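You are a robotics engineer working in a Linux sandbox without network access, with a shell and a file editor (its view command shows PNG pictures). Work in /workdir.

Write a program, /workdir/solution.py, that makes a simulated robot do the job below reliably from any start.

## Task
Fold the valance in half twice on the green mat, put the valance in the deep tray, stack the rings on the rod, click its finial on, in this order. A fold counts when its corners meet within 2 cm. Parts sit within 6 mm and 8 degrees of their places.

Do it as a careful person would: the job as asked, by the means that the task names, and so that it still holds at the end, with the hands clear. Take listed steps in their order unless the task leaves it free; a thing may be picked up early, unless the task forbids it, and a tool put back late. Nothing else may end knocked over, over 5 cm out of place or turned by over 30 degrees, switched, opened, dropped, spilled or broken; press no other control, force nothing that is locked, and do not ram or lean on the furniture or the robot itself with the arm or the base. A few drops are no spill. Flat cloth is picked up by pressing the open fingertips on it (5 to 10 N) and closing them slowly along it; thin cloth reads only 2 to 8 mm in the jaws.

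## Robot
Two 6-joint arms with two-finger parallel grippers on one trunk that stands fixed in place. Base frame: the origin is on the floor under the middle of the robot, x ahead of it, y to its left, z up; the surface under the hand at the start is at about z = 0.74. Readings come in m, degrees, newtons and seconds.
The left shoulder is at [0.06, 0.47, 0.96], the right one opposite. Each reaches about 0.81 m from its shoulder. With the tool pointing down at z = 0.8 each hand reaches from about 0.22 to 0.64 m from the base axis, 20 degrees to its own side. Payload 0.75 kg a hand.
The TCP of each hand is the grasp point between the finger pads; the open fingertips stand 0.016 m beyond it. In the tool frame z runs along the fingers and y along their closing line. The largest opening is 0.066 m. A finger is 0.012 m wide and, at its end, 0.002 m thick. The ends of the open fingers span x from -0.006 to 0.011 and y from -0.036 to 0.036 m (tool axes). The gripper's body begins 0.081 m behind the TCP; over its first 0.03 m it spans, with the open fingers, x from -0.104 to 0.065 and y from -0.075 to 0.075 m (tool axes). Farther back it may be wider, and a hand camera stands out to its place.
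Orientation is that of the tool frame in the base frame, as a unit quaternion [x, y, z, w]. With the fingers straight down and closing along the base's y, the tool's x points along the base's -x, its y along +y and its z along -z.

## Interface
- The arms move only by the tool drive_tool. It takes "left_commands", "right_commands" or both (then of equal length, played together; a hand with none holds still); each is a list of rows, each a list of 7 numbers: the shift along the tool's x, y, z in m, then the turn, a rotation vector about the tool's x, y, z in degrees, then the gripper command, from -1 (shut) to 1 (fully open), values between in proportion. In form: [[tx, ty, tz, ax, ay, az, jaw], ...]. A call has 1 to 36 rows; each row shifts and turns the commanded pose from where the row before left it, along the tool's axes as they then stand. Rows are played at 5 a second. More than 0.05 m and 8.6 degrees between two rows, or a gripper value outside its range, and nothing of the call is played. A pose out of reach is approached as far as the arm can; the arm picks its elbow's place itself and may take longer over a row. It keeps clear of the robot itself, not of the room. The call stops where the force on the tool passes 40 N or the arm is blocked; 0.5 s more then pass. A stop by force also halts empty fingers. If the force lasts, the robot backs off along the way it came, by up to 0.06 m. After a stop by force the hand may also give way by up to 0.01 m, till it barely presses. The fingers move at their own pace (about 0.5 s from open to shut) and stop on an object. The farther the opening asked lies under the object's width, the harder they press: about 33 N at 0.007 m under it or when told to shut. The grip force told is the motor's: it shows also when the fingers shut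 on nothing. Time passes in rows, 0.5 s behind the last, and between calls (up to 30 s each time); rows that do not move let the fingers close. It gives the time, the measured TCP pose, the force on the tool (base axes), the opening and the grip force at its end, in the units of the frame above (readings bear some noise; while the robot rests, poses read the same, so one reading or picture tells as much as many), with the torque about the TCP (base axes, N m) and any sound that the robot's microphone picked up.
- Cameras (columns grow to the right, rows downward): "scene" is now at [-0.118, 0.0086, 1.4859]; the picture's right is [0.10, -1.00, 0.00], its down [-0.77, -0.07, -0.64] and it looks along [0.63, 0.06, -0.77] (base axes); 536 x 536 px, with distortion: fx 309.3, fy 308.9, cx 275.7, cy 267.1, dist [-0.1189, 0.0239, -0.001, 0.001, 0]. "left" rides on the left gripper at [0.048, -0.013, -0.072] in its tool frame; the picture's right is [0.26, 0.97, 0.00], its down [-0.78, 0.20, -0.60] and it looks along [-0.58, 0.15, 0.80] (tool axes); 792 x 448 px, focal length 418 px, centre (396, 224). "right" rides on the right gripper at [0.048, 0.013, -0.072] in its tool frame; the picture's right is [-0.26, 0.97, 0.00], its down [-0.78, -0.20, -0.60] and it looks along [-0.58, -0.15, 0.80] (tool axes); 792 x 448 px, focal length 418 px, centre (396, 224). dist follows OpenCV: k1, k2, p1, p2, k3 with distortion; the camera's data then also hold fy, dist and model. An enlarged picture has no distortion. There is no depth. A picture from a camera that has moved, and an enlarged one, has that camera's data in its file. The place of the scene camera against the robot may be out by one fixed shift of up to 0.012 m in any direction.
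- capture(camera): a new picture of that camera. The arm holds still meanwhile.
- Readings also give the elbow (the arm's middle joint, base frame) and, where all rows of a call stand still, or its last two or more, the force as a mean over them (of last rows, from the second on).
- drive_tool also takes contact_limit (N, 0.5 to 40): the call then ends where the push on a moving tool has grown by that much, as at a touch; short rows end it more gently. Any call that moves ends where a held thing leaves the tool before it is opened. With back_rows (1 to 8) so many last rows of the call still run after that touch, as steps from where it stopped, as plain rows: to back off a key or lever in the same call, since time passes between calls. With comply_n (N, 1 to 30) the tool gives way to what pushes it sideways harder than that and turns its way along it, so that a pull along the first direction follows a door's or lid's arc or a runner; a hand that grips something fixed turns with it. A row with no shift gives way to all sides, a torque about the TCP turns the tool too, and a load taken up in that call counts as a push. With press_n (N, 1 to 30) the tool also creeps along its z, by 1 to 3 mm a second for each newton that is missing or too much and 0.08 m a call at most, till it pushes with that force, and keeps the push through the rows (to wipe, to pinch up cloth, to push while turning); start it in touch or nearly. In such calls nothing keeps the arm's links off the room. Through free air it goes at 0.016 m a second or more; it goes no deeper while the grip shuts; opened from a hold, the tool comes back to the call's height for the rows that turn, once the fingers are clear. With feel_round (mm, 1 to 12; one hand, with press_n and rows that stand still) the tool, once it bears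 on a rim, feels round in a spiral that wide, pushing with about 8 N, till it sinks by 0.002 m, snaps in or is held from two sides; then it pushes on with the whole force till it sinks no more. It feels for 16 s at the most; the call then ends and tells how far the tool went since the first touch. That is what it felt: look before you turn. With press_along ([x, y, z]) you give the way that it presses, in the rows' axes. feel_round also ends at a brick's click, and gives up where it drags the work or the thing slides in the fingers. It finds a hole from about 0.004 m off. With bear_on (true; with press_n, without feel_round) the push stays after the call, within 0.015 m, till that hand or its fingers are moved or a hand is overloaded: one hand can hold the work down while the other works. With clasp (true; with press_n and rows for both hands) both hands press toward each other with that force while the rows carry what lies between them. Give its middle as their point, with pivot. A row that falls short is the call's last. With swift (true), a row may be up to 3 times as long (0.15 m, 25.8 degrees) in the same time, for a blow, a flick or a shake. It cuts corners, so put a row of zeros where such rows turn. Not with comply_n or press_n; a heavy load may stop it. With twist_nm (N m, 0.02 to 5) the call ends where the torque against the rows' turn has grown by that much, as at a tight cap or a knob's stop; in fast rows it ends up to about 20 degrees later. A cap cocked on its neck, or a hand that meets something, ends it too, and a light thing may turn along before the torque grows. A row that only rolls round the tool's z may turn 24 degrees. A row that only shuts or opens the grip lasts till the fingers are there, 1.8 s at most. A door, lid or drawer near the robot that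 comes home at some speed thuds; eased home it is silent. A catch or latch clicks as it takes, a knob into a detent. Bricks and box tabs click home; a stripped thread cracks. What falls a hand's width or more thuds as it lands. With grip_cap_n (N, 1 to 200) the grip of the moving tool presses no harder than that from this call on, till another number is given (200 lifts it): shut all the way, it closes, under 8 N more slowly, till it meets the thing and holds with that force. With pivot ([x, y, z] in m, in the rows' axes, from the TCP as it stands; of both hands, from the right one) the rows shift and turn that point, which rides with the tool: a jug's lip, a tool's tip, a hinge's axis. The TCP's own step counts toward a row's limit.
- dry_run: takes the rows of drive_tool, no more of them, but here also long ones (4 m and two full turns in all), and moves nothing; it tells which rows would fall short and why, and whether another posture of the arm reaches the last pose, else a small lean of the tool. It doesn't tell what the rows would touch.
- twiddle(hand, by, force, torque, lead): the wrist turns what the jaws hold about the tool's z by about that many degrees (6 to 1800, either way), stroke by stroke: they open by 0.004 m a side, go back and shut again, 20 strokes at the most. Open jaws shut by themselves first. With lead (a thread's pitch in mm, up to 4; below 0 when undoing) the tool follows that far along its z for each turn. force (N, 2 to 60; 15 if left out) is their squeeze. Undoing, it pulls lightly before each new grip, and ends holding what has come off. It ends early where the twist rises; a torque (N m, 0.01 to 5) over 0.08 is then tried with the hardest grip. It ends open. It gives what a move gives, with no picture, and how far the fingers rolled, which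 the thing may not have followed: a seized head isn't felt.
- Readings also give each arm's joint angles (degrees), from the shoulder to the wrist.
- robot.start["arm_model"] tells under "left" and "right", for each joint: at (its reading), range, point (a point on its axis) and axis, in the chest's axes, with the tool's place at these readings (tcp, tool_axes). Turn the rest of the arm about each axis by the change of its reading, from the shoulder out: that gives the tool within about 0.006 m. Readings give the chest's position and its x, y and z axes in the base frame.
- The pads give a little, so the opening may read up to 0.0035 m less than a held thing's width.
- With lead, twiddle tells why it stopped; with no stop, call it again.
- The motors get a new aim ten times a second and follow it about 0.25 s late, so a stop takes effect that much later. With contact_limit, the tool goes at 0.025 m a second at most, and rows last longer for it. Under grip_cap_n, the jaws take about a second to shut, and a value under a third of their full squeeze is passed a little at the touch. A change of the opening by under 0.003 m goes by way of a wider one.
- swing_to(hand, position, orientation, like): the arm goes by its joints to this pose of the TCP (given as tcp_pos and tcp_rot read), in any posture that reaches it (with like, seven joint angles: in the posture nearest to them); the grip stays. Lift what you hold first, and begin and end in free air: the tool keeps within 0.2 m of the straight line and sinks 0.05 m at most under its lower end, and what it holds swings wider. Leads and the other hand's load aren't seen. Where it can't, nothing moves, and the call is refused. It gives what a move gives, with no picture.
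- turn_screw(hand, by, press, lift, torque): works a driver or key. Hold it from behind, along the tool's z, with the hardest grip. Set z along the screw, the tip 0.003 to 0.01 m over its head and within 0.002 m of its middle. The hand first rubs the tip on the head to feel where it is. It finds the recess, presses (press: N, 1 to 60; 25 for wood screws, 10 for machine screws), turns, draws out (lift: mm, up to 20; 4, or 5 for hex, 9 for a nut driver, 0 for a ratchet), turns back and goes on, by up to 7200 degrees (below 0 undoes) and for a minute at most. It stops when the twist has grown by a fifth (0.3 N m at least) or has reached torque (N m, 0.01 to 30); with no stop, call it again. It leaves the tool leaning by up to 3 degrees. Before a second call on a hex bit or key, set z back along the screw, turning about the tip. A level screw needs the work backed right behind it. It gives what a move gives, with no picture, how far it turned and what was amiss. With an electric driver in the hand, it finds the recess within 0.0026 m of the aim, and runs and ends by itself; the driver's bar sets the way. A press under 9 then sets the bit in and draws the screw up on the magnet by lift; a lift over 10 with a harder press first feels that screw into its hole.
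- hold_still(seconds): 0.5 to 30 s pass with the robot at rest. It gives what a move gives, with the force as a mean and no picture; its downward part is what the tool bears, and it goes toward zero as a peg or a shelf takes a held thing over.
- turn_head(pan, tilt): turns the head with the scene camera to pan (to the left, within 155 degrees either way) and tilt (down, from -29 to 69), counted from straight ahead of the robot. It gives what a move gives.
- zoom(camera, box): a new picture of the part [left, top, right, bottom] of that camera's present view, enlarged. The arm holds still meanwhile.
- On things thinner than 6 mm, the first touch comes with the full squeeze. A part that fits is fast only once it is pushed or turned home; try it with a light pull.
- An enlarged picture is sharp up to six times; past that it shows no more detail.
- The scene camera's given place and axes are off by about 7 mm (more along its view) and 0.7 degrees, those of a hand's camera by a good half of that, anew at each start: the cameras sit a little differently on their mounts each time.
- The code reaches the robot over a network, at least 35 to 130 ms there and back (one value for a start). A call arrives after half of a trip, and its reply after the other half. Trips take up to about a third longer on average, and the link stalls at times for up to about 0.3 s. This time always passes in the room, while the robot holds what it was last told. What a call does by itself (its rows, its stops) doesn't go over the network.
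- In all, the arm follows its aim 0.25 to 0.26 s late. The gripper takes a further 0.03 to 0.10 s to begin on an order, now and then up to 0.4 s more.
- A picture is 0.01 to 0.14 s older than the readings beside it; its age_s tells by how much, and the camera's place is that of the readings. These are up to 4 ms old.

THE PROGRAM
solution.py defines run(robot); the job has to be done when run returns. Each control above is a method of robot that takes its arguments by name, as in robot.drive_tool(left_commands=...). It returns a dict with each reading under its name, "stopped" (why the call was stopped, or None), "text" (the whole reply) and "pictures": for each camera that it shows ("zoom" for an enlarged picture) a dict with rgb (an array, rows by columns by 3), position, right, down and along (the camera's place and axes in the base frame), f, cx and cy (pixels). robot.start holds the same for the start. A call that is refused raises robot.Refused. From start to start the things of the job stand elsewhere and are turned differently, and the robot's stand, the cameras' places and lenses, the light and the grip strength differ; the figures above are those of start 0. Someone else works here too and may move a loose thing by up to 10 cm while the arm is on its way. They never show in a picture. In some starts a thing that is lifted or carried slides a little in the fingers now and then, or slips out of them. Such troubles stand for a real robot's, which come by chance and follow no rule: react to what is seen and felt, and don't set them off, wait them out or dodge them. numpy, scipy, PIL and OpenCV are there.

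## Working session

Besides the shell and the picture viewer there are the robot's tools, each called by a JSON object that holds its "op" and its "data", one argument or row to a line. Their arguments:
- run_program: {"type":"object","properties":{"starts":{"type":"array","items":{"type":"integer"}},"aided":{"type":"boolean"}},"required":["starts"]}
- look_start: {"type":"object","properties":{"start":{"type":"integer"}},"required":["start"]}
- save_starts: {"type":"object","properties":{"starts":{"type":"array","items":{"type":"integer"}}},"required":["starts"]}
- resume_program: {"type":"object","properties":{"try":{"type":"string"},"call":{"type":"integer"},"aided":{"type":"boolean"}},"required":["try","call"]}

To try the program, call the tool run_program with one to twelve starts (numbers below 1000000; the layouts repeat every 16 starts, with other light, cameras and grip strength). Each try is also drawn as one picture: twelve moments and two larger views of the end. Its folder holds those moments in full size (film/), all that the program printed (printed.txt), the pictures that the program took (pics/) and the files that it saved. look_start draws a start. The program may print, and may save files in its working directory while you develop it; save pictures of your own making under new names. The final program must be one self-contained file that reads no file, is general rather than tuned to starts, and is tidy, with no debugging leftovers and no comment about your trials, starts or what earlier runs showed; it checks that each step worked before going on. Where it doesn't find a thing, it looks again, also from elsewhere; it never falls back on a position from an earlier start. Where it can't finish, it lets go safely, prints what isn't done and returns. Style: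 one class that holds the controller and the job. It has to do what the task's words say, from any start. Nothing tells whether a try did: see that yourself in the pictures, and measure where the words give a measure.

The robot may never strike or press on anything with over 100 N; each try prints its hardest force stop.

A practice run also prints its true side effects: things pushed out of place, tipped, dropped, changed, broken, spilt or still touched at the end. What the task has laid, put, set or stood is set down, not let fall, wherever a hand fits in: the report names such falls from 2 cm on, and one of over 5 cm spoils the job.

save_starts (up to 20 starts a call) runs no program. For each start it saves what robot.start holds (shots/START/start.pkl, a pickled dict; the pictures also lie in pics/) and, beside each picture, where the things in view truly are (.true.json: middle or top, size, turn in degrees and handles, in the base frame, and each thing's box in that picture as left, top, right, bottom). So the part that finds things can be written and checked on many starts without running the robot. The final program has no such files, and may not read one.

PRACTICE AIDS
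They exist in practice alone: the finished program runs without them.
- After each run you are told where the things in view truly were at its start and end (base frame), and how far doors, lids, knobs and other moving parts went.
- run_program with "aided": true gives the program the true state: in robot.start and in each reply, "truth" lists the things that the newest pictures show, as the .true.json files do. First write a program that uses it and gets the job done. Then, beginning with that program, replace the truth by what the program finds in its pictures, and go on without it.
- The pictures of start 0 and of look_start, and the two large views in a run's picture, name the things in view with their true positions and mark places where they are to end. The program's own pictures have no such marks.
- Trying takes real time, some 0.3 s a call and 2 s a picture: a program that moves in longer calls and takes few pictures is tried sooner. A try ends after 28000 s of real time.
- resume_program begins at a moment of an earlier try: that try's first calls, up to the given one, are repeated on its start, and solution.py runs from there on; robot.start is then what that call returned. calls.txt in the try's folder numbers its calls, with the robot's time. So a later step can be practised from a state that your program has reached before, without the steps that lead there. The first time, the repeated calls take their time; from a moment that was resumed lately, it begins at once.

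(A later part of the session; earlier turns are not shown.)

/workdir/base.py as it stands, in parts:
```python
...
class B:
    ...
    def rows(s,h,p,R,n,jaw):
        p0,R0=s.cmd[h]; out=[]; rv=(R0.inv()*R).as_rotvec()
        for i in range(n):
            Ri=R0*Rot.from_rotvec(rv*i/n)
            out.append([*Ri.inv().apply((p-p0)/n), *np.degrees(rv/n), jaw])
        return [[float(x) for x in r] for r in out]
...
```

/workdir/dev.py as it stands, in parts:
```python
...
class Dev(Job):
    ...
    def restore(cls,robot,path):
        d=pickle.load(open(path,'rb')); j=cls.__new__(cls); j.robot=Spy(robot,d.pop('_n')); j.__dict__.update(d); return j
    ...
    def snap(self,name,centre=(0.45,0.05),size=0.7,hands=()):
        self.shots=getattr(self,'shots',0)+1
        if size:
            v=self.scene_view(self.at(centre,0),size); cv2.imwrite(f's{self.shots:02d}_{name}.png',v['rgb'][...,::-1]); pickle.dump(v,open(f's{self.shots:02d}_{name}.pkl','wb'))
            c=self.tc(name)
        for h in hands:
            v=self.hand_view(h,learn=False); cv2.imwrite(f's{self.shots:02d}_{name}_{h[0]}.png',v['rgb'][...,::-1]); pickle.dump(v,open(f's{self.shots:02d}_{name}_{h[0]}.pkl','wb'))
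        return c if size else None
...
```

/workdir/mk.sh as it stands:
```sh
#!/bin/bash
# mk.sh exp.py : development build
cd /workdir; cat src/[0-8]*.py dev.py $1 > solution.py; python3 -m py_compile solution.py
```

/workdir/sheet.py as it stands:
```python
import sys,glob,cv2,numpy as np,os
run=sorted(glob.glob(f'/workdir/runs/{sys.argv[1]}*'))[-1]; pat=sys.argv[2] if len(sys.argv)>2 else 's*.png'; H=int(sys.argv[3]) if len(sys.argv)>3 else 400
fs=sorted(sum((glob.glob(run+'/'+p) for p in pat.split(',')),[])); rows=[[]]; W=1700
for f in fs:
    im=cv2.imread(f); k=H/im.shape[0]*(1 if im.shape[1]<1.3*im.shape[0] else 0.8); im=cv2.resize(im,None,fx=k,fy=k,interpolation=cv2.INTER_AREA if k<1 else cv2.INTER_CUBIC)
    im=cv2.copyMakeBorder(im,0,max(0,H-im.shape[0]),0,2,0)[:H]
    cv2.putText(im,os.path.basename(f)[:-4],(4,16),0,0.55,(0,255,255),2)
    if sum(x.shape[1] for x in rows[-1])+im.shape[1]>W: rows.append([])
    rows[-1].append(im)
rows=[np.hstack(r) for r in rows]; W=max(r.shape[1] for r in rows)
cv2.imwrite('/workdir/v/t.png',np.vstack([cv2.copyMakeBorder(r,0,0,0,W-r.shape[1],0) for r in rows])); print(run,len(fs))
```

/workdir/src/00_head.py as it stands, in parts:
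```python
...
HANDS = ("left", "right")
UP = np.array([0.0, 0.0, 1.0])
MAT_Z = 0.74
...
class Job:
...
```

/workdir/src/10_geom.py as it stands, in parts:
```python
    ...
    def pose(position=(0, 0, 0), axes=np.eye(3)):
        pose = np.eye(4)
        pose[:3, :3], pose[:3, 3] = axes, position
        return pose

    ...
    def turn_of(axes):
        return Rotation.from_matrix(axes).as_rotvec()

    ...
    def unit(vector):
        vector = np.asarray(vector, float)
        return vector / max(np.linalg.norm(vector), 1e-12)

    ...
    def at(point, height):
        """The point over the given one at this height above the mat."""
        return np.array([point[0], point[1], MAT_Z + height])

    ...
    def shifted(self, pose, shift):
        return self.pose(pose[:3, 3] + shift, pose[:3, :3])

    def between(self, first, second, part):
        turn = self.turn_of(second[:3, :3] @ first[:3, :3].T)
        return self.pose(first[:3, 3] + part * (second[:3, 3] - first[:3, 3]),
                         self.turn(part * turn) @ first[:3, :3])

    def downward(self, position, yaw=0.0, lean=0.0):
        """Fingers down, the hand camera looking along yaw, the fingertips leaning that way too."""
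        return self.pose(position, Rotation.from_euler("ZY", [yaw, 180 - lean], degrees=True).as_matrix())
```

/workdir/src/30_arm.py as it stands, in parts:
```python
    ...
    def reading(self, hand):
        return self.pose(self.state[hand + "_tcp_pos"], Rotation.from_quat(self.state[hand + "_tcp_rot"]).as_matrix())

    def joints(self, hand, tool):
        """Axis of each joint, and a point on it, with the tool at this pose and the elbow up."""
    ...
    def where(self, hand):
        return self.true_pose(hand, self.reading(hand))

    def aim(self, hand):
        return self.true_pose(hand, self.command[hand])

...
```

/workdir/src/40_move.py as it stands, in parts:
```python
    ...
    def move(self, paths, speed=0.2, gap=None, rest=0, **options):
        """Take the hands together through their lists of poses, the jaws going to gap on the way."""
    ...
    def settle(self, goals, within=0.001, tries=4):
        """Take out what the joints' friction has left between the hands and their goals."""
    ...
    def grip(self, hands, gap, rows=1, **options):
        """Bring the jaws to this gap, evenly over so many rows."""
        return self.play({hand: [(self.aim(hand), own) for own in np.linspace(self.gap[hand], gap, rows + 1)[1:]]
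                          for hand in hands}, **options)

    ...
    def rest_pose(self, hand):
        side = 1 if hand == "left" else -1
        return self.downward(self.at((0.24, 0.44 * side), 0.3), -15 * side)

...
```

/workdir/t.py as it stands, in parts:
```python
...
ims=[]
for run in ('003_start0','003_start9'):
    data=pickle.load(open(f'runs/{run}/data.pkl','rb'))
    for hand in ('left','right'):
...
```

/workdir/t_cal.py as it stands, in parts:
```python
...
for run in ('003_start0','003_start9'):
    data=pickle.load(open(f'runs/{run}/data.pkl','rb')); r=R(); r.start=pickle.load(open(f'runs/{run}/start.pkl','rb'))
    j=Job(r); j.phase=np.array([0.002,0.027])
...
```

```bash
cd /workdir; d=$(ls -d runs/*|tail -1); cat $d/printed.txt | cut -c1-330; python3 sheet.py $(basename $d)
```

```text
#1 t=2 (2s) l n=8 at [338.4 184.1 190. ] err [-1.6  4.1  0. ] [ 0.6  0.2 -0.4] F [-2.1, 1.5, 0.2] gap 65.9 0.1  
#1 t=2 (2s) r n=8 at [ 337.7 -179.3  187.7] err [-2.3  0.7 -2.3] [-0.1  0.4  0. ] F [1.7, 2.5, -0.7] gap 65.9 0.1  
#4 t=5 (2s) l n=7 at [556.7 171.2 147.5] err [-3.3  1.2 -2.5] [0.4 0.5 0.3] F [-2.2, 1.6, 0.8] gap 65.9 0.0  
#4 t=5 (2s) r n=7 at [ 557.2 -170.5  152.3] err [-2.8 -0.5  2.3] [ 0.4  0.4 -0.5] F [-1.9, -1.7, -0.6] gap 65.9 0.1  
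#7 t=7 (3s) l n=8 at [557.9 299.  159.2] err [-2.1 -1.  -0.8] [-0.1  0.4  0.2] F [-3.5, 0.6, -0.7] gap 65.9 0.0  
#7 t=7 (3s) r n=8 at [ 556.4 -298.9  159.4] err [-3.6  1.1 -0.6] [ 1.   0.5 -0.3] F [-3.4, -0.7, -0.8] gap 65.9 0.1  
#10 t=9 (2s) l n=6 at [420.2 399.3 145.1] err [ 0.2 -0.7 -4.9] [ 0.1  0.5 -0.1] F [1.5, 0.0, -0.3] gap 65.9 0.1  
#10 t=9 (2s) r n=6 at [ 419.5 -396.2  145. ] err [-0.5  3.8 -5. ] [ 0.9  0.9 -0.4] F [2.4, 0.8, -0.2] gap 65.9 0.1  
#13 t=12 (2s) l n=10 at [302.2 302.  147.3] err [ 2.2  2.  -2.7] [ 0.3  0.1 -0.2] F [1.5, -1.6, -0.6] gap 65.9 0.1  
#13 t=12 (2s) r n=10 at [ 300.3 -299.8  149.7] err [ 0.3  0.2 -0.3] [ 0.5 -0.1  0.3] F [0.5, 1.1, -0.6] gap 65.9 0.1  
#16 t=15 (2s) l n=6 at [238.6 440.  295.5] err [-1.4  0.  -4.5] [-0.   0.4 -0. ] F [-0.1, -1.5, -1.6] gap 65.9 0.0  
#16 t=15 (2s) r n=6 at [ 236.  -442.2  294.7] err [-4.  -2.2 -5.3] [ 1.   0.7 -0.2] F [0.1, -0.3, -0.9] gap 65.9 0.1  
left 5 True [ 1.3 -0.2 -0.1 -4.4  0.1  2.8] [-1.9  0.3 -1.3] [-0.3  0.2] [-0.1  0.1] [-1.2 -1.  -3.4] [ 0.   0.5 -0.3]
right 5 True [ 0.7  0.5 -0.1 -2.4 -0.6 -1.5] [-5.8 -4.  -0.8] [-0.2 -0.4] [0.6 0.7] [-1.9  0.6  2.8] [0.5 0.1 0. ]
phase [300.2 173.5] scene [-2.7  3.4 -8. ] [ 0.2 -0.1  0.1]
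CHECKPOINT cal call 18
TRUTH start [[377, 35, 2], [329, -189, 5], [423, 83, 14], [551, 301, 2]] top 0.766 open 0.6 
#20 t=18 (2s) r n=10 at [ 274.  -265.3   26.1] err [4.  4.7 6.1] [ 1.2 -0.6 -0.1] F [0.4, 0.3, -0.1] gap 40.0 0.1  
#21 t=18 (1s) r n=1 at [ 269.9 -268.8   18.9] err [3.8 5.9 5.1] [ 1.2 -0.6 -0.1] F [0.1, 0.4, 0.1] gap 40.0 0.1  
#22 t=19 (1s) r n=1 at [ 268.6 -270.2   18.3] err [2.4 5.7 3.3] [ 1.1 -0.5  0.2] F [0.2, -0.4, -0.4] gap 40.0 0.1  
#23 t=20 (1s) r n=1 at [ 267.6 -270.8   18.3] err [0.  4.9 1.6] [ 0.9 -0.3  0.2] F [-0.8, 0.5, -0.4] gap 40.0 0.0  
#24 t=21 (1s) r n=1 at [ 266.6 -272.2   18.2] err [-3.4  2.7 -0.2] [0.5 0.  0.3] F [-1.0, -1.4, -0.8] gap 40.0 0.0  
#25 t=22 (2s) r n=8 at [ 268.9 -270.8    9. ] err [-1.1 -0.8 19. ] [ 0.7 -0.1 -0.2] F [-0.4, -0.7, 1.1] gap 40.0 0.1 {'contact_limit': 3} stopped in row 6 (right hand): the force on the tool changed by as much as was asked; the commanded pose now lies on the row's line, as far along as the tool got
    TEXT ["stopped in row 6 (right hand): the force on the tool changed by as much as was asked; the commanded pose now lies on the row's line, as far along as the tool got"]
#26 t=24 (1s) r n=2 at [ 268.9 -270.8    9.1] err [ 0.  -0.   0.1] [-0. -0. -0.] F [0.1, -0.1, -0.5] gap 40.0 0.1  
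#27 t=25 (2s) r n=4 at [ 269.1 -270.5    8.9] err [ 0.2  0.3 -0.1] [-0. -0. -0.] F [-3.7, -2.0, 15.6] gap 40.5 1.2 {'press_n': 6} 
#28 t=26 (1s) r n=2 at [ 269.1 -270.5    8.9] err [0. 0. 0.] [0. 0. 0.] F [-4.1, -2.7, 12.7] gap 40.5 1.4  
#29 t=27 (1s) r n=2 at [ 267.1 -274.1   12.8] err [-2.9 -4.1 -7.2] [-0.4  0.5  0.3] F [-0.3, -0.9, -1.4] gap 40.0 0.1  
#30 t=29 (3s) r n=10 at [ 238.1 -439.5  291.6] err [-1.9  0.5 -8.4] [0.2 0.5 0.1] F [-0.6, 1.3, -0.4] gap 40.0 0.2  
#31 t=33 (4s) l n=14 at [377.3  65.8  34.4] err [ 0.2  0.8 -0.6] [ 0.5 -0.   0.1] F [0.4, -0.3, 0.7] gap 40.0 0.0  
TRUTH over [[377, 35, 2], [329, -189, 5], [423, 83, 14], [551, 301, 2]] top 0.766 open 0.6 
#34 t=34 (2s) l n=3 at [378.2  65.8   7.1] err [ 1.   0.7 -0.9] [ 0.4 -0.2  0.2] F [0.6, 1.0, 0.8] gap 40.0 0.1  
#35 t=36 (5s) l n=4 at [378.5  65.3   0.9] err [ 1.3  0.2 -7.1] [ 0.3 -0.3  0.2] F [-1.8, 3.2, 8.7] gap 40.0 0.1 {'press_n': 5} 
TRUTH press [[376, 31, 8], [329, -189, 5], [423, 85, 9], [551, 301, 2]] top 0.766 open 0.61 
#38 t=39 (11s) l n=8 at [377.5  65.2   0.8] err [-1.1 -0.  -0.1] [ 0.1  0.2 -0.4] F [-1.1, 0.8, 6.2] gap 2.4 32.1 {'press_n': 5} 
TRUTH shut [[386, 40, 2], [329, -189, 5], [422, 84, 8], [546, 301, 7]] top 0.766 open 0.59 
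#41 t=41 (6s) l n=5 at [371.4  71.6  44.5] err [ -5.8   6.6 -20.5] [ 1.7  1.2 -0.3] F [0.6, 0.5, -1.7] gap 2.4 33.1  
TRUTH lift [[381, 47, 42], [329, -189, 5], [422, 85, 8], [548, 296, 16]] top 0.797 open 0.59 
/workdir/runs/004_start0 9
```

View /workdir/v/t.png

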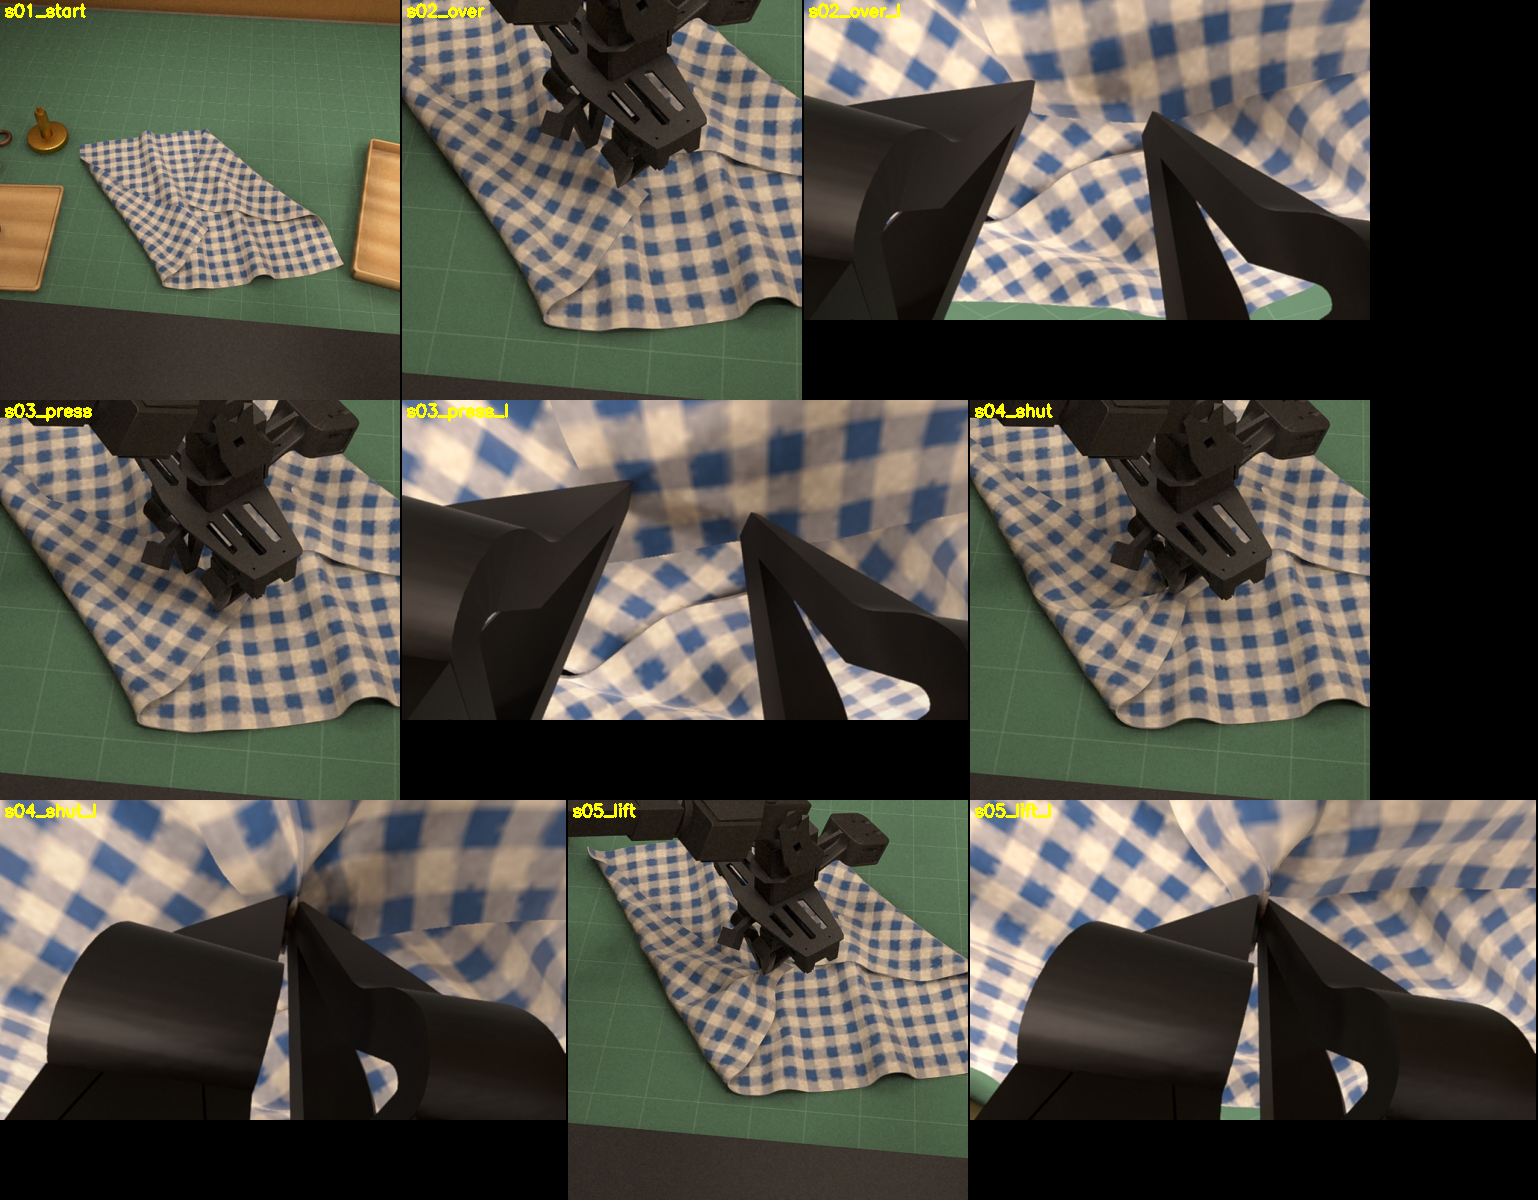

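```bash
cd /workdir; cat > e2.py <<'EOF'
def run(robot):
    j=Dev.restore(robot,'/workdir/runs/004_start0/ck_cal.pkl')
    j.state=robot.start if 'left_tcp_pos' in robot.start else j.state
    c=j.snap('start')
    def trial(name,hand,g,yaw,gap,h,deep=0.0,lean=0,lift=0.09):
        P=j.downward(j.at(g,0.03),yaw,lean)
        j.move({hand:[j.shifted(P,0.08*UP),P]},gap=gap)
        Q=j.downward(j.at(g,h+0.004),yaw,lean)
        j.move({hand:Q},speed=0.06); j.settle({hand:Q},within=0.002,tries=2)
        for k in range(4):
            e=j.where(hand)[2,3]-MAT_Z-h
            if e<0.0004: break
            j.move({hand:j.shifted(j.aim(hand),-e*UP)})
        if deep: j.move({hand:j.shifted(j.aim(hand),-deep*UP)},rest=2)
        j.snap(name+'_down',g,0,[hand])
        j.grip([hand],0.0,6)
        j.move({hand:j.downward(j.at(g,lift),yaw,lean)},speed=0.1)
        j.snap(name+'_lift',g,0.4,[hand])
        return P
    # flap A: fingers straddle the tip along the bisector, just above the base layer
    A=c[0][:2]; d=j.unit([0.0,1.0])
    P=trial('A','left',A+0.012*d,0,0.04,0.002)
    j.move({'left':j.shifted(P,-0.015*UP)},speed=0.1); j.grip(['left'],0.04,2)
    j.move({'left':j.shifted(P,0.1*UP)},speed=0.1)
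    c=j.snap('A_rel',A,0.4)
    C=c[2][:2]; d=j.unit([0.65,-0.75])
    P=trial('C','left',C+0.02*d,-49-90+180,0.04,0.004)
    j.move({'left':j.shifted(P,-0.015*UP)},speed=0.1); j.grip(['left'],0.04,2)
    j.move({'left':[j.shifted(P,0.1*UP),j.rest_pose('left')]})
    c=j.snap('C_rel',C,0.4)
    B=c[1][:2]; d=j.unit([0.5,0.85])
    P=trial('B','right',B+0.035*d,-30,0.04,0.001,deep=0.006)
    j.move({'right':j.shifted(P,-0.02*UP)},speed=0.1); j.grip(['right'],0.04,2)
    j.move({'right':[j.shifted(P,0.1*UP),j.rest_pose('right')]})
    c=j.snap('B_rel',B,0.4)
EOF
./mk.sh e2.py
```

```text
(no output)
```

{"op": "resume_program", "data": {
  "try": "004_start0",
  "call": 18,
  "aided": true
}}

```text
start 0: the program ran to its end; ended at 67 s after 49 calls; force stops 0; side effects: none; picture: runs/005_start0/film.png
truly, at the start (base frame, m): valance middle [0.434, 0.061, 0.746], its own corners [[0.379, 0.039, 0.742], [0.331, -0.185, 0.745], [0.425, 0.087, 0.754], [0.553, 0.305, 0.742]], 60% lying open; green mat top [0.612, 0.069, 0.74], turned -90.0 degrees; order tray top [0.427, -0.34, 0.745], turned -102.0 degrees; curtain ring rod middle [0.562, 0.37, 0.785], turned -88.0 degrees; curtain ring middle [0.291, 0.534, 0.745], turned 118.0 degrees; curtain ring middle [0.272, 0.398, 0.75], turned 27.0 degrees; curtain ring middle [0.337, 0.41, 0.75], turned -87.0 degrees; curtain ring middle [0.424, 0.552, 0.745], turned 167.0 degrees; curtain ring middle [0.554, 0.462, 0.745], turned -69.0 degrees; ball finial middle [0.478, 0.454, 0.755], turned -60.0 degrees; curtain ring tray middle [0.337, 0.375, 0.744], turned -87.0 degrees; deep tray middle [0.427, -0.34, 0.755], turned -102.0 degrees
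truly, at the end (base frame, m): valance middle [0.431, 0.045, 0.745], its own corners [[0.374, 0.013, 0.742], [0.329, -0.191, 0.741], [0.423, 0.073, 0.743], [0.552, 0.3, 0.757]], 63% lying open; green mat top [0.612, 0.069, 0.74], turned -90.0 degrees; order tray top [0.427, -0.34, 0.745], turned -102.0 degrees; curtain ring rod middle [0.562, 0.37, 0.785], turned -88.0 degrees; curtain ring middle [0.291, 0.534, 0.745], turned 118.0 degrees; curtain ring middle [0.272, 0.398, 0.75], turned 27.0 degrees; curtain ring middle [0.337, 0.41, 0.75], turned -87.0 degrees; curtain ring middle [0.424, 0.552, 0.745], turned 167.0 degrees; curtain ring middle [0.554, 0.462, 0.745], turned -69.0 degrees; ball finial middle [0.478, 0.454, 0.755], turned -60.0 degrees; curtain ring tray middle [0.337, 0.375, 0.744], turned -87.0 degrees; hem guide middle [0.275, -0.614, 0.748], turned -90.0 degrees; bobbin case middle [0.35, -0.57, 0.747], turned -90.0 degrees; deep tray middle [0.427, -0.34, 0.755], turned -102.0 degrees; wound bobbin middle [0.35, -0.64, 0.746], turned -90.0 degrees; bobbin cover middle [0.445, -0.575, 0.758], turned -90.0 degrees
 -0.1] F [-1.4, 0.8, 0.3] gap 40.0 0.0  
#44 t=40 (2s) l n=1 at [434.9  71.5   4.4] err [ 2.   1.9 -0.1] [ 0.6 -0.3 -0.1] F [-1.5, 2.6, 1.2] gap 40.0 0.2  
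#46 t=42 (5s) l n=6 at [434.   72.2   2.7] err [ 1.   2.6 -1.9] [ 0.8  0.1 -0.1] F [-2.4, 2.4, 0.4] gap 0.0 25.4  
#47 t=44 (3s) l n=5 at [432.2  73.7  70.4] err [ -3.1   3.8 -19.6] [ 2.   1.2 -0. ] F [-0.5, -0.3, -0.4] gap 0.0 25.5  
TRUTH C_lift [[375, 14, 2], [329, -189, 5], [422, 85, 6], [549, 297, 16]] top 0.766 open 0.59 
#50 t=46 (1s) l n=4 at [438.   68.1  16.9] err [ 2.7 -1.8  1.9] [ 0.2 -0.4 -0.2] F [-0.8, -0.2, -0.2] gap 0.0 25.2  
#51 t=47 (2s) l n=2 at [437.7  68.7  15.5] err [ 2.4 -1.2  0.5] [ 0.2 -0.2 -0.2] F [0.4, 0.2, 0.8] gap 40.0 0.1  
#52 t=50 (5s) l n=15 at [241.2 438.8 299.4] err [ 1.2 -1.2 -0.6] [-0.1 -0.3  0.3] F [0.8, -0.1, 0.7] gap 40.0 0.2  
TRUTH C_rel [[375, 14, 2], [329, -189, 5], [422, 85, 6], [549, 297, 16]] top 0.766 open 0.59 
#54 t=53 (3s) r n=11 at [ 349.2 -155.6   37.2] err [2.3 3.2 7.2] [ 0.9 -0.5 -0.2] F [0.0, 0.2, 0.8] gap 40.0 0.0  
#55 t=54 (2s) r n=3 at [ 349.5 -154.9   13. ] err [2.6 3.9 8. ] [ 1.  -0.4 -0.2] F [0.0, -0.5, -0.4] gap 40.0 0.1  
#56 t=55 (1s) r n=1 at [ 346.3 -158.1    3.8] err [2.  4.7 6.8] [ 1.  -0.5 -0.1] F [0.3, -0.3, 0.5] gap 40.0 0.0  
#57 t=56 (2s) r n=1 at [ 345.8 -158.7    1.2] err [1.5 4.1 7.1] [ 0.9 -0.4  0. ] F [-0.6, -0.8, 2.8] gap 40.0 0.3  
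#58 t=57 (4s) r n=3 at [ 346.  -158.4    0.9] err [ 1.7  4.4 12.8] [ 1.  -0.5  0. ] F [-3.7, -2.4, 15.6] gap 40.5 1.8  
#60 t=59 (6s) r n=6 at [ 346.7 -157.9    0.7] err [ 2.4  4.9 12.6] [ 1.2 -0.5 -0.1] F [-0.2, 1.2, 3.5] gap 23.0 0.0  stopped in row 3 (right hand): the held thing left the tool; the commanded pose is now the measured one
    TEXT ['stopped in row 3 (right hand): the held thing left the tool; the commanded pose is now the measured one']
#61 t=61 (7s) r n=5 at [ 342.6 -164.6   81.2] err [-4.3 -5.8 -8.8] [-1.   0.8  0.1] F [0.2, -0.2, -1.8] gap 2.4 7.7  
TRUTH B_lift [[372, 9, 7], [334, -175, 68], [421, 69, 3], [550, 296, 17]] top 0.831 open 0.61 
#64 t=62 (7s) r n=4 at [ 348.4 -157.3   14.3] err [1.4 1.6 4.3] [ 0.4 -0.4  0.4] F [-0.5, 0.4, 0.6] gap 2.4 7.2  
#65 t=64 (5s) r n=2 at [ 348.4 -158.7   12.9] err [1.5 0.2 2.9] [ 0.  -0.4  0.4] F [-0.4, -0.6, 1.6] gap 40.5 0.1  
#66 t=66 (6s) r n=12 at [ 237.3 -439.4  296.7] err [-2.7  0.6 -3.3] [0.4 0.4 0.2] F [-0.6, 0.6, -0.8] gap 40.5 0.1  
TRUTH B_rel [[372, 9, 2], [327, -195, 1], [421, 69, 3], [550, 296, 17]] top 0.767 open 0.63
```

```bash
cd /workdir; d=$(ls -d runs/*|tail -1); cat $d/printed.txt | cut -c1-230; python3 sheet.py $(basename $d)
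```

```text
TRUTH start [[377, 35, 2], [329, -189, 5], [423, 83, 14], [551, 301, 2]] top 0.766 open 0.6 
#20 t=18 (2s) l n=14 at [381.7  47.5  32.8] err [4.6 0.5 2.8] [ 0.2 -0.4 -0. ] F [0.9, -0.6, 0.1] gap 40.0 0.2  
#21 t=19 (2s) l n=2 at [381.7  47.5   7.9] err [4.5 0.5 1.9] [ 0.1 -0.4  0.1] F [0.5, 0.0, 1.2] gap 40.0 0.0  
#22 t=20 (2s) l n=1 at [378.8  48.8   3.8] err [ 6.1  2.3 -0.2] [ 0.3 -0.2  0.2] F [2.0, -1.0, -0.4] gap 40.0 0.0  
#23 t=21 (2s) l n=1 at [376.8  47.6   3.9] err [ 5.7  2.9 -2.3] [ 0.4 -0.3  0.1] F [0.8, -0.2, 0.2] gap 40.0 0.0  
#24 t=22 (2s) l n=1 at [376.6  47.6   3.8] err [ 5.5  2.9 -0.5] [ 0.4 -0.3  0.1] F [0.1, -0.9, 0.4] gap 40.0 0.1  
#25 t=22 (2s) l n=1 at [376.9  47.2   3.7] err [5.9 2.5 1.2] [ 0.3 -0.4  0.2] F [-0.1, 0.4, 1.6] gap 40.0 0.0  
#26 t=23 (2s) l n=1 at [377.   46.6   2.4] err [5.9 1.9 1.6] [ 0.1 -0.5  0.2] F [1.0, 0.4, 1.4] gap 40.0 0.0  
#27 t=24 (2s) l n=1 at [376.9  46.8   2.2] err [5.8 2.1 1.9] [ 0.2 -0.4  0.2] F [0.7, -0.1, 0.6] gap 40.0 0.1  
#29 t=26 (7s) l n=6 at [377.1  47.8   1. ] err [6.  3.1 0.6] [ 0.4 -0.6  0.2] F [-0.1, 1.4, 6.8] gap 1.9 24.6  
#30 t=28 (6s) l n=5 at [374.1  50.6  74.2] err [ -3.1   3.5 -15.8] [ 2.   0.8 -0.3] F [-0.3, -0.5, -0.8] gap 1.9 25.1  
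TRUTH A_lift [[371, 51, 74], [329, -189, 5], [423, 85, 10], [555, 286, 24]] top 0.83 open 0.57 
#33 t=29 (5s) l n=4 at [378.7  44.7  17.5] err [ 1.6 -2.3  2.5] [ 0.3 -0.4  0.1] F [-0.1, -0.7, 1.3] gap 1.9 25.1  
#34 t=31 (4s) l n=2 at [378.9  45.3  16.3] err [ 1.8 -1.7  1.3] [ 0.5 -0.4 -0. ] F [-1.3, 0.4, 0.1] gap 40.0 0.1  
#35 t=32 (4s) l n=6 at [374.6  50.4 112.3] err [ -2.5   3.4 -17.7] [ 2.2  0.9 -0.1] F [0.3, -0.4, 0.1] gap 40.0 0.0  
TRUTH A_rel [[375, 14, 2], [329, -189, 5], [422, 85, 9], [549, 297, 16]] top 0.766 open 0.59 
#37 t=35 (2s) l n=8 at [436.7  69.4  33.3] err [ 1.4 -0.5  3.3] [ 0.3 -0.4 -0.2] F [-0.2, -0.3, 0.3] gap 40.0 0.1  
#38 t=36 (2s) l n=2 at [437.1  69.3  10.4] err [ 1.8 -0.6  2.4] [ 0.3 -0.5 -0.3] F [-0.4, -0.4, 0.3] gap 40.0 0.1  
#39 t=36 (2s) l n=1 at [435.8  70.7   6. ] err [2.3 0.3 0.3] [ 0.3 -0.3 -0.2] F [0.4, -0.5, -0.2] gap 40.0 0.0  
#40 t=37 (2s) l n=1 at [435.4  71.4   5.4] err [ 2.4  1.7 -2.2] [ 0.4 -0.3 -0.1] F [-0.5, 0.5, 0.1] gap 40.0 0.0  
#41 t=38 (2s) l n=1 at [434.9  71.5   4.6] err [ 2.   1.9 -1.6] [ 0.6 -0.3 -0.1] F [-1.5, 1.6, 0.1] gap 40.0 0.0  
#42 t=39 (2s) l n=1 at [434.9  71.5   4.5] err [ 2.   1.9 -1.1] [ 0.6 -0.3 -0.1] F [-1.3, 1.0, 0.2] gap 40.0 0.1  
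#43 t=40 (2s) l n=1 at [434.9  71.5   4.5] err [ 2.   1.9 -0.6] [ 0.6 -0.3 -0.1] F [-1.4, 0.8, 0.3] gap 40.0 0.0  
#44 t=40 (2s) l n=1 at [434.9  71.5   4.4] err [ 2.   1.9 -0.1] [ 0.6 -0.3 -0.1] F [-1.5, 2.6, 1.2] gap 40.0 0.2  
#46 t=42 (5s) l n=6 at [434.   72.2   2.7] err [ 1.   2.6 -1.9] [ 0.8  0.1 -0.1] F [-2.4, 2.4, 0.4] gap 0.0 25.4  
#47 t=44 (3s) l n=5 at [432.2  73.7  70.4] err [ -3.1   3.8 -19.6] [ 2.   1.2 -0. ] F [-0.5, -0.3, -0.4] gap 0.0 25.5  
TRUTH C_lift [[375, 14, 2], [329, -189, 5], [422, 85, 6], [549, 297, 16]] top 0.766 open 0.59 
#50 t=46 (1s) l n=4 at [438.   68.1  16.9] err [ 2.7 -1.8  1.9] [ 0.2 -0.4 -0.2] F [-0.8, -0.2, -0.2] gap 0.0 25.2  
#51 t=47 (2s) l n=2 at [437.7  68.7  15.5] err [ 2.4 -1.2  0.5] [ 0.2 -0.2 -0.2] F [0.4, 0.2, 0.8] gap 40.0 0.1  
#52 t=50 (5s) l n=15 at [241.2 438.8 299.4] err [ 1.2 -1.2 -0.6] [-0.1 -0.3  0.3] F [0.8, -0.1, 0.7] gap 40.0 0.2  
TRUTH C_rel [[375, 14, 2], [329, -189, 5], [422, 85, 6], [549, 297, 16]] top 0.766 open 0.59 
#54 t=53 (3s) r n=11 at [ 349.2 -155.6   37.2] err [2.3 3.2 7.2] [ 0.9 -0.5 -0.2] F [0.0, 0.2, 0.8] gap 40.0 0.0  
#55 t=54 (2s) r n=3 at [ 349.5 -154.9   13. ] err [2.6 3.9 8. ] [ 1.  -0.4 -0.2] F [0.0, -0.5, -0.4] gap 40.0 0.1  
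#56 t=55 (1s) r n=1 at [ 346.3 -158.1    3.8] err [2.  4.7 6.8] [ 1.  -0.5 -0.1] F [0.3, -0.3, 0.5] gap 40.0 0.0  
#57 t=56 (2s) r n=1 at [ 345.8 -158.7    1.2] err [1.5 4.1 7.1] [ 0.9 -0.4  0. ] F [-0.6, -0.8, 2.8] gap 40.0 0.3  
#58 t=57 (4s) r n=3 at [ 346.  -158.4    0.9] err [ 1.7  4.4 12.8] [ 1.  -0.5  0. ] F [-3.7, -2.4, 15.6] gap 40.5 1.8  
#60 t=59 (6s) r n=6 at [ 346.7 -157.9    0.7] err [ 2.4  4.9 12.6] [ 1.2 -0.5 -0.1] F [-0.2, 1.2, 3.5] gap 23.0 0.0  stopped in row 3 (right hand): the held thing left the tool; the commanded pose is now the measured one
    TEXT ['stopped in row 3 (right hand): the held thing left the tool; the commanded pose is now the measured one']
#61 t=61 (7s) r n=5 at [ 342.6 -164.6   81.2] err [-4.3 -5.8 -8.8] [-1.   0.8  0.1] F [0.2, -0.2, -1.8] gap 2.4 7.7  
TRUTH B_lift [[372, 9, 7], [334, -175, 68], [421, 69, 3], [550, 296, 17]] top 0.831 open 0.61 
#64 t=62 (7s) r n=4 at [ 348.4 -157.3   14.3] err [1.4 1.6 4.3] [ 0.4 -0.4  0.4] F [-0.5, 0.4, 0.6] gap 2.4 7.2  
#65 t=64 (5s) r n=2 at [ 348.4 -158.7   12.9] err [1.5 0.2 2.9] [ 0.  -0.4  0.4] F [-0.4, -0.6, 1.6] gap 40.5 0.1  
#66 t=66 (6s) r n=12 at [ 237.3 -439.4  296.7] err [-2.7  0.6 -3.3] [0.4 0.4 0.2] F [-0.6, 0.6, -0.8] gap 40.5 0.1  
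TRUTH B_rel [[372, 9, 2], [327, -195, 1], [421, 69, 3], [550, 296, 17]] top 0.767 open 0.63 
/workdir/runs/005_start0 13
```

View /workdir/v/t.png

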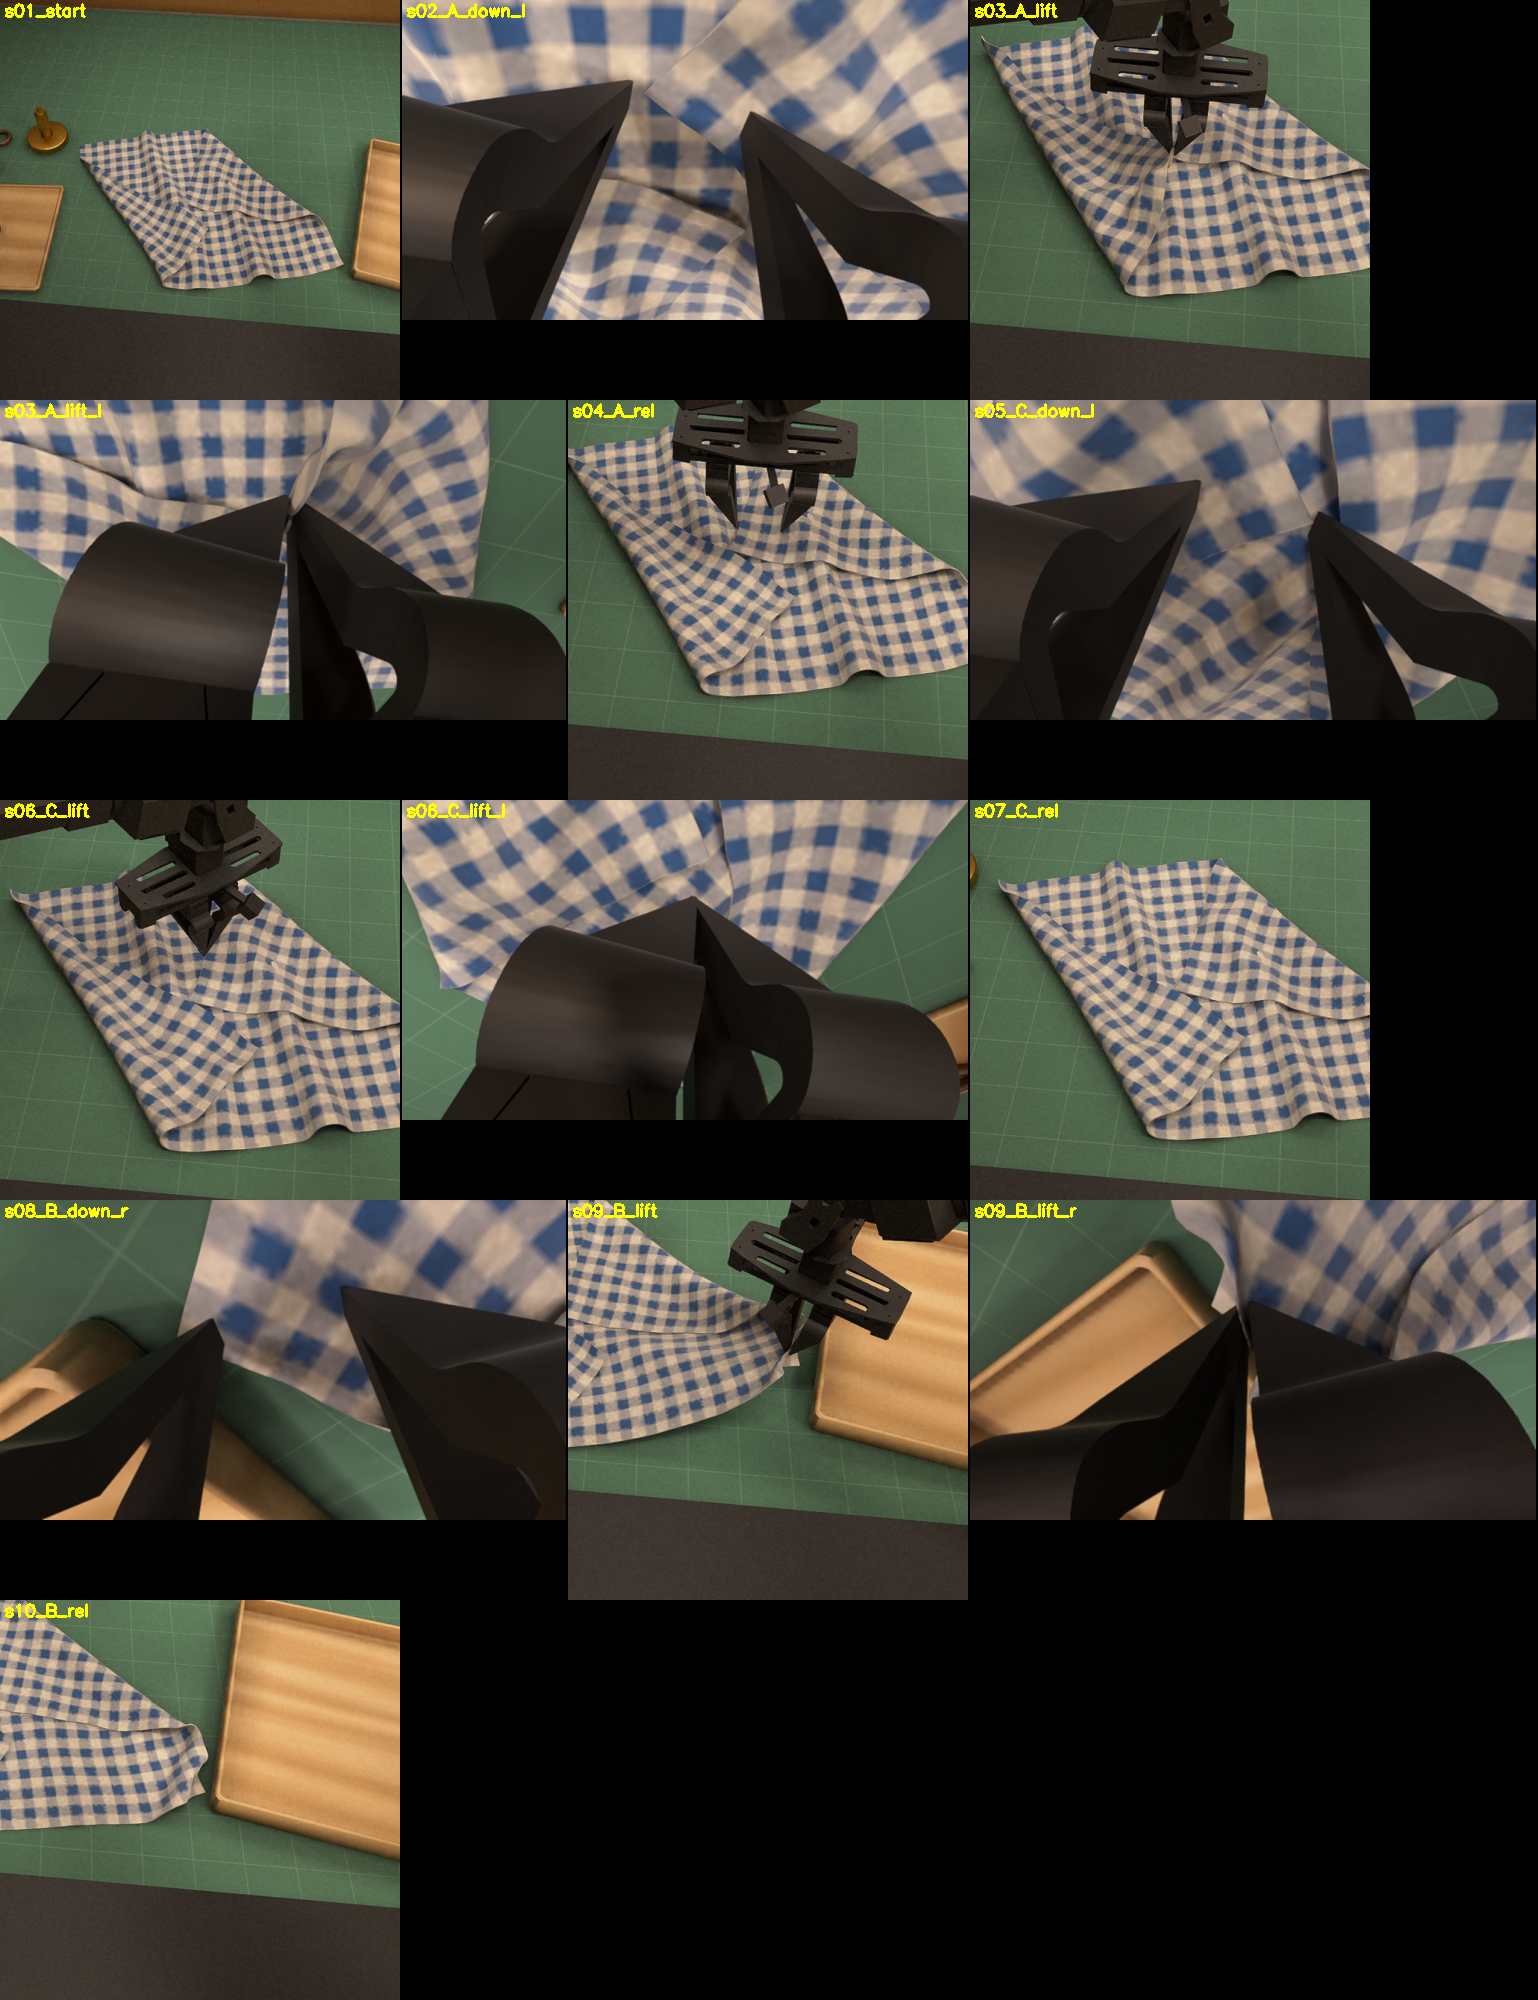

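```bash
cd /workdir; cat > t_fr.py <<'EOF'
import glob,pickle,time,sys
exec(''.join(open(f).read() for f in sorted(glob.glob('src/[0-4]*.py'))))
np.set_printoptions(precision=2,suppress=True,linewidth=170)
class R: pass
def dq(j,h,a,b):
    J=np.array([np.r_[np.cross(ax,a[:3,3]-o),ax] for ax,o in j.joints(h,a)]).T
    return np.degrees(np.linalg.solve(J,np.r_[b[:3,3]-a[:3,3],j.turn_of(b[:3,:3]@a[:3,:3].T)]))
for run in ('003_start0','003_start9'):
    data=pickle.load(open(f'runs/{run}/data.pkl','rb')); r=R(); r.start=pickle.load(open(f'runs/{run}/start.pkl','rb'))
    j=Job(r)
    for hand in HANDS:
        prev=None; rows=[]
        for h,st,p,cp,cq in data:
            if h!=hand: continue
            j.state=st; read=j.reading(h); cmd=j.pose(cp,Rotation.from_quat(cq).as_matrix())
            if prev is not None:
                d=dq(j,h,j.between(prev,cmd,0.85),cmd); e=dq(j,h,cmd,read); r_=np.hypot(*(cp-j.shoulder[h])[:2])
                rows.append((d,e,r_))
            prev=cmd
        print(run,hand)
        for k in range(6):
            for sg in (1,-1):
                print('  j',k,sg,[(round(r_,2),round(float(e[k]),2)) if k in(1,2) else round(float(e[k]),2) for d,e,r_ in sorted(rows,key=lambda x:x[2]) if d[k]*sg>(0.25 if k!=3 else 0)].__repr__().replace('np.float64',''))
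EOF
python3 t_fr.py | sed 's/[()]//g'
```

```text
003_start0 left
  j 0 1 [-0.36, -0.25, -0.21, -0.44, -0.34, -0.52]
  j 0 -1 [0.44, 0.29, 0.2, 0.12, 0.08, -0.07, 0.09]
  j 1 1 [0.32, -0.2, 0.43, 0.01, 0.44, 0.36, 0.45, -0.23, 0.5, -0.21, 0.51, 0.39, 0.52, 0.2, 0.53, 0.11, 0.57, 0.21]
  j 1 -1 [0.34, 0.6, 0.37, 0.85, 0.44, 1.3, 0.48, 1.45, 0.49, 1.21]
  j 2 1 [0.32, -0.58, 0.34, -0.35, 0.37, -0.49, 0.44, -0.69, 0.46, -0.87, 0.48, -0.77, 0.49, -0.34]
  j 2 -1 [0.43, -0.07, 0.44, 0.21, 0.45, 0.8, 0.5, 0.58, 0.51, -0.52, 0.52, -0.03, 0.53, 0.07, 0.57, 0.12]
  j 3 1 [0.23, 0.3, 0.02, -0.03, 0.53, -0.09, 0.28, 0.48, 0.07, 0.06]
  j 3 -1 [0.47, -0.18, 0.07, 0.29, 0.36]
  j 4 1 [-0.16, 0.09, 0.05, -0.14, -0.12, -0.2, 0.42]
  j 4 -1 [0.17, -0.06, 0.35, 0.43, 0.19, 0.41]
  j 5 1 [-0.12, -0.7, -0.54, -0.36, -0.25, -0.73, -0.62, -0.72]
  j 5 -1 [0.35, 0.04, 0.36, -0.06, 0.15, 0.27, 0.32]
003_start0 right
  j 0 1 [-0.33, -0.16, -0.22, -0.15, -0.22, -0.3, -0.37]
  j 0 -1 [-0.19, -0.38, 0.43, 0.03, -0.0, -0.13, -0.2]
  j 1 1 [0.28, -0.99, 0.42, -0.93, 0.46, -0.83, 0.47, -1.48, 0.47, -1.03, 0.49, -0.54, 0.49, -0.69, 0.53, -1.01, 0.53, -0.57, 0.6, -0.82]
  j 1 -1 [0.28, -0.02, 0.28, 0.03, 0.35, -0.06, 0.38, 0.11, 0.43, 0.21]
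  j 2 1 [0.28, 0.26, 0.28, 0.7, 0.28, 0.29, 0.38, 0.35, 0.43, 0.66]
  j 2 -1 [0.42, 0.9, 0.46, 0.67, 0.47, 1.66, 0.47, 1.23, 0.49, 0.93, 0.49, 1.02, 0.53, 1.63, 0.53, 0.83, 0.6, 1.18]
  j 3 1 [1.54, 0.89, 0.66, 0.72, 0.49, 0.76, 0.63, 1.07]
  j 3 -1 [1.58, 1.25, 1.26, 1.14, 0.89, 0.97, 1.04]
  j 4 1 [-0.78, -0.92, -0.24, -0.82, -0.18, -0.64, -0.41, -0.45, -0.24, -0.71, -0.33]
  j 4 -1 [-0.43, -0.9, -0.41, -0.25]
  j 5 1 [-1.86, -1.48, -1.04, -0.53, -0.41, -0.56]
  j 5 -1 [0.25, -0.12, -0.03, 0.02, -0.03, -0.06, -0.05, -0.08]
003_start9 left
  j 0 1 [-0.27, -0.17, -0.26, -0.24, -0.39, -0.14]
  j 0 -1 [0.4, 0.05, 0.08, -0.02, 0.07, 0.06, 0.22]
  j 1 1 [0.32, -0.46, 0.43, -0.18, 0.44, 0.34, 0.45, -0.14, 0.5, 0.31, 0.51, 0.03, 0.52, 0.19, 0.53, 0.06, 0.57, 0.26]
  j 1 -1 [0.34, 0.92, 0.37, 0.64, 0.44, 1.16, 0.48, 1.28, 0.49, 1.43]
  j 2 1 [0.32, -0.55, 0.34, -0.62, 0.37, -0.54, 0.44, -0.71, 0.46, -0.88, 0.48, -0.68, 0.49, -0.68]
  j 2 -1 [0.43, 0.22, 0.44, 0.65, 0.45, 0.49, 0.5, -0.55, 0.51, -0.39, 0.52, -0.32, 0.53, 0.02, 0.57, -0.43]
  j 3 1 [0.59, 0.47, 0.22, -0.03, 0.71, 0.07, 0.09, 0.64, 0.63, 0.25]
  j 3 -1 [0.66, 0.25, 0.31, 0.5, 0.35]
  j 4 1 [-0.03, 0.09, -0.56, 0.08, 0.19, 0.63, 0.49]
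  j 4 -1 [0.52, 0.39, 0.33, 0.58, 0.33, 0.65]
  j 5 1 [-0.44, -0.54, -0.21, -0.45, -0.53, -0.56, -0.61, -0.07]
  j 5 -1 [0.15, -0.28, 0.15, 0.52, 0.3, 0.08, 0.38]
003_start9 right
  j 0 1 [-0.43, -0.09, 0.15, 0.19, -0.13, -0.22, -0.22]
  j 0 -1 [-0.07, -0.05, -0.04, 0.14, 0.07, -0.0, -0.28]
  j 1 1 [0.28, -0.53, 0.42, -0.52, 0.46, -0.57, 0.47, -1.1, 0.47, -0.63, 0.49, -0.45, 0.49, -0.58, 0.53, -0.37, 0.53, -0.27, 0.6, -0.38]
  j 1 -1 [0.28, 0.17, 0.28, 0.0, 0.35, 0.12, 0.38, 0.42, 0.43, 0.69]
  j 2 1 [0.28, 0.01, 0.28, 0.22, 0.28, 0.04, 0.38, -0.23, 0.43, -0.07]
  j 2 -1 [0.42, 0.72, 0.46, 0.82, 0.47, 1.46, 0.47, 0.91, 0.49, 1.05, 0.49, 1.27, 0.53, 0.66, 0.53, 0.46, 0.6, 0.63]
  j 3 1 [1.28, 0.74, 0.68, 0.45, 0.6, 0.56, 0.53, 0.97]
  j 3 -1 [1.27, 1.31, 0.89, 0.95, 0.87, 0.72, 1.0]
  j 4 1 [-0.64, -0.4, -0.24, -0.51, -0.39, -0.56, -0.43, -0.49, -0.6, -0.12, -0.16]
  j 4 -1 [-0.51, -0.62, -0.03, 0.29]
  j 5 1 [-1.01, -1.02, -1.3, -0.6, -0.66, -0.74]
  j 5 -1 [-0.48, -0.23, 0.26, -0.14, 0.81, -0.14, -0.37, 0.3]
```

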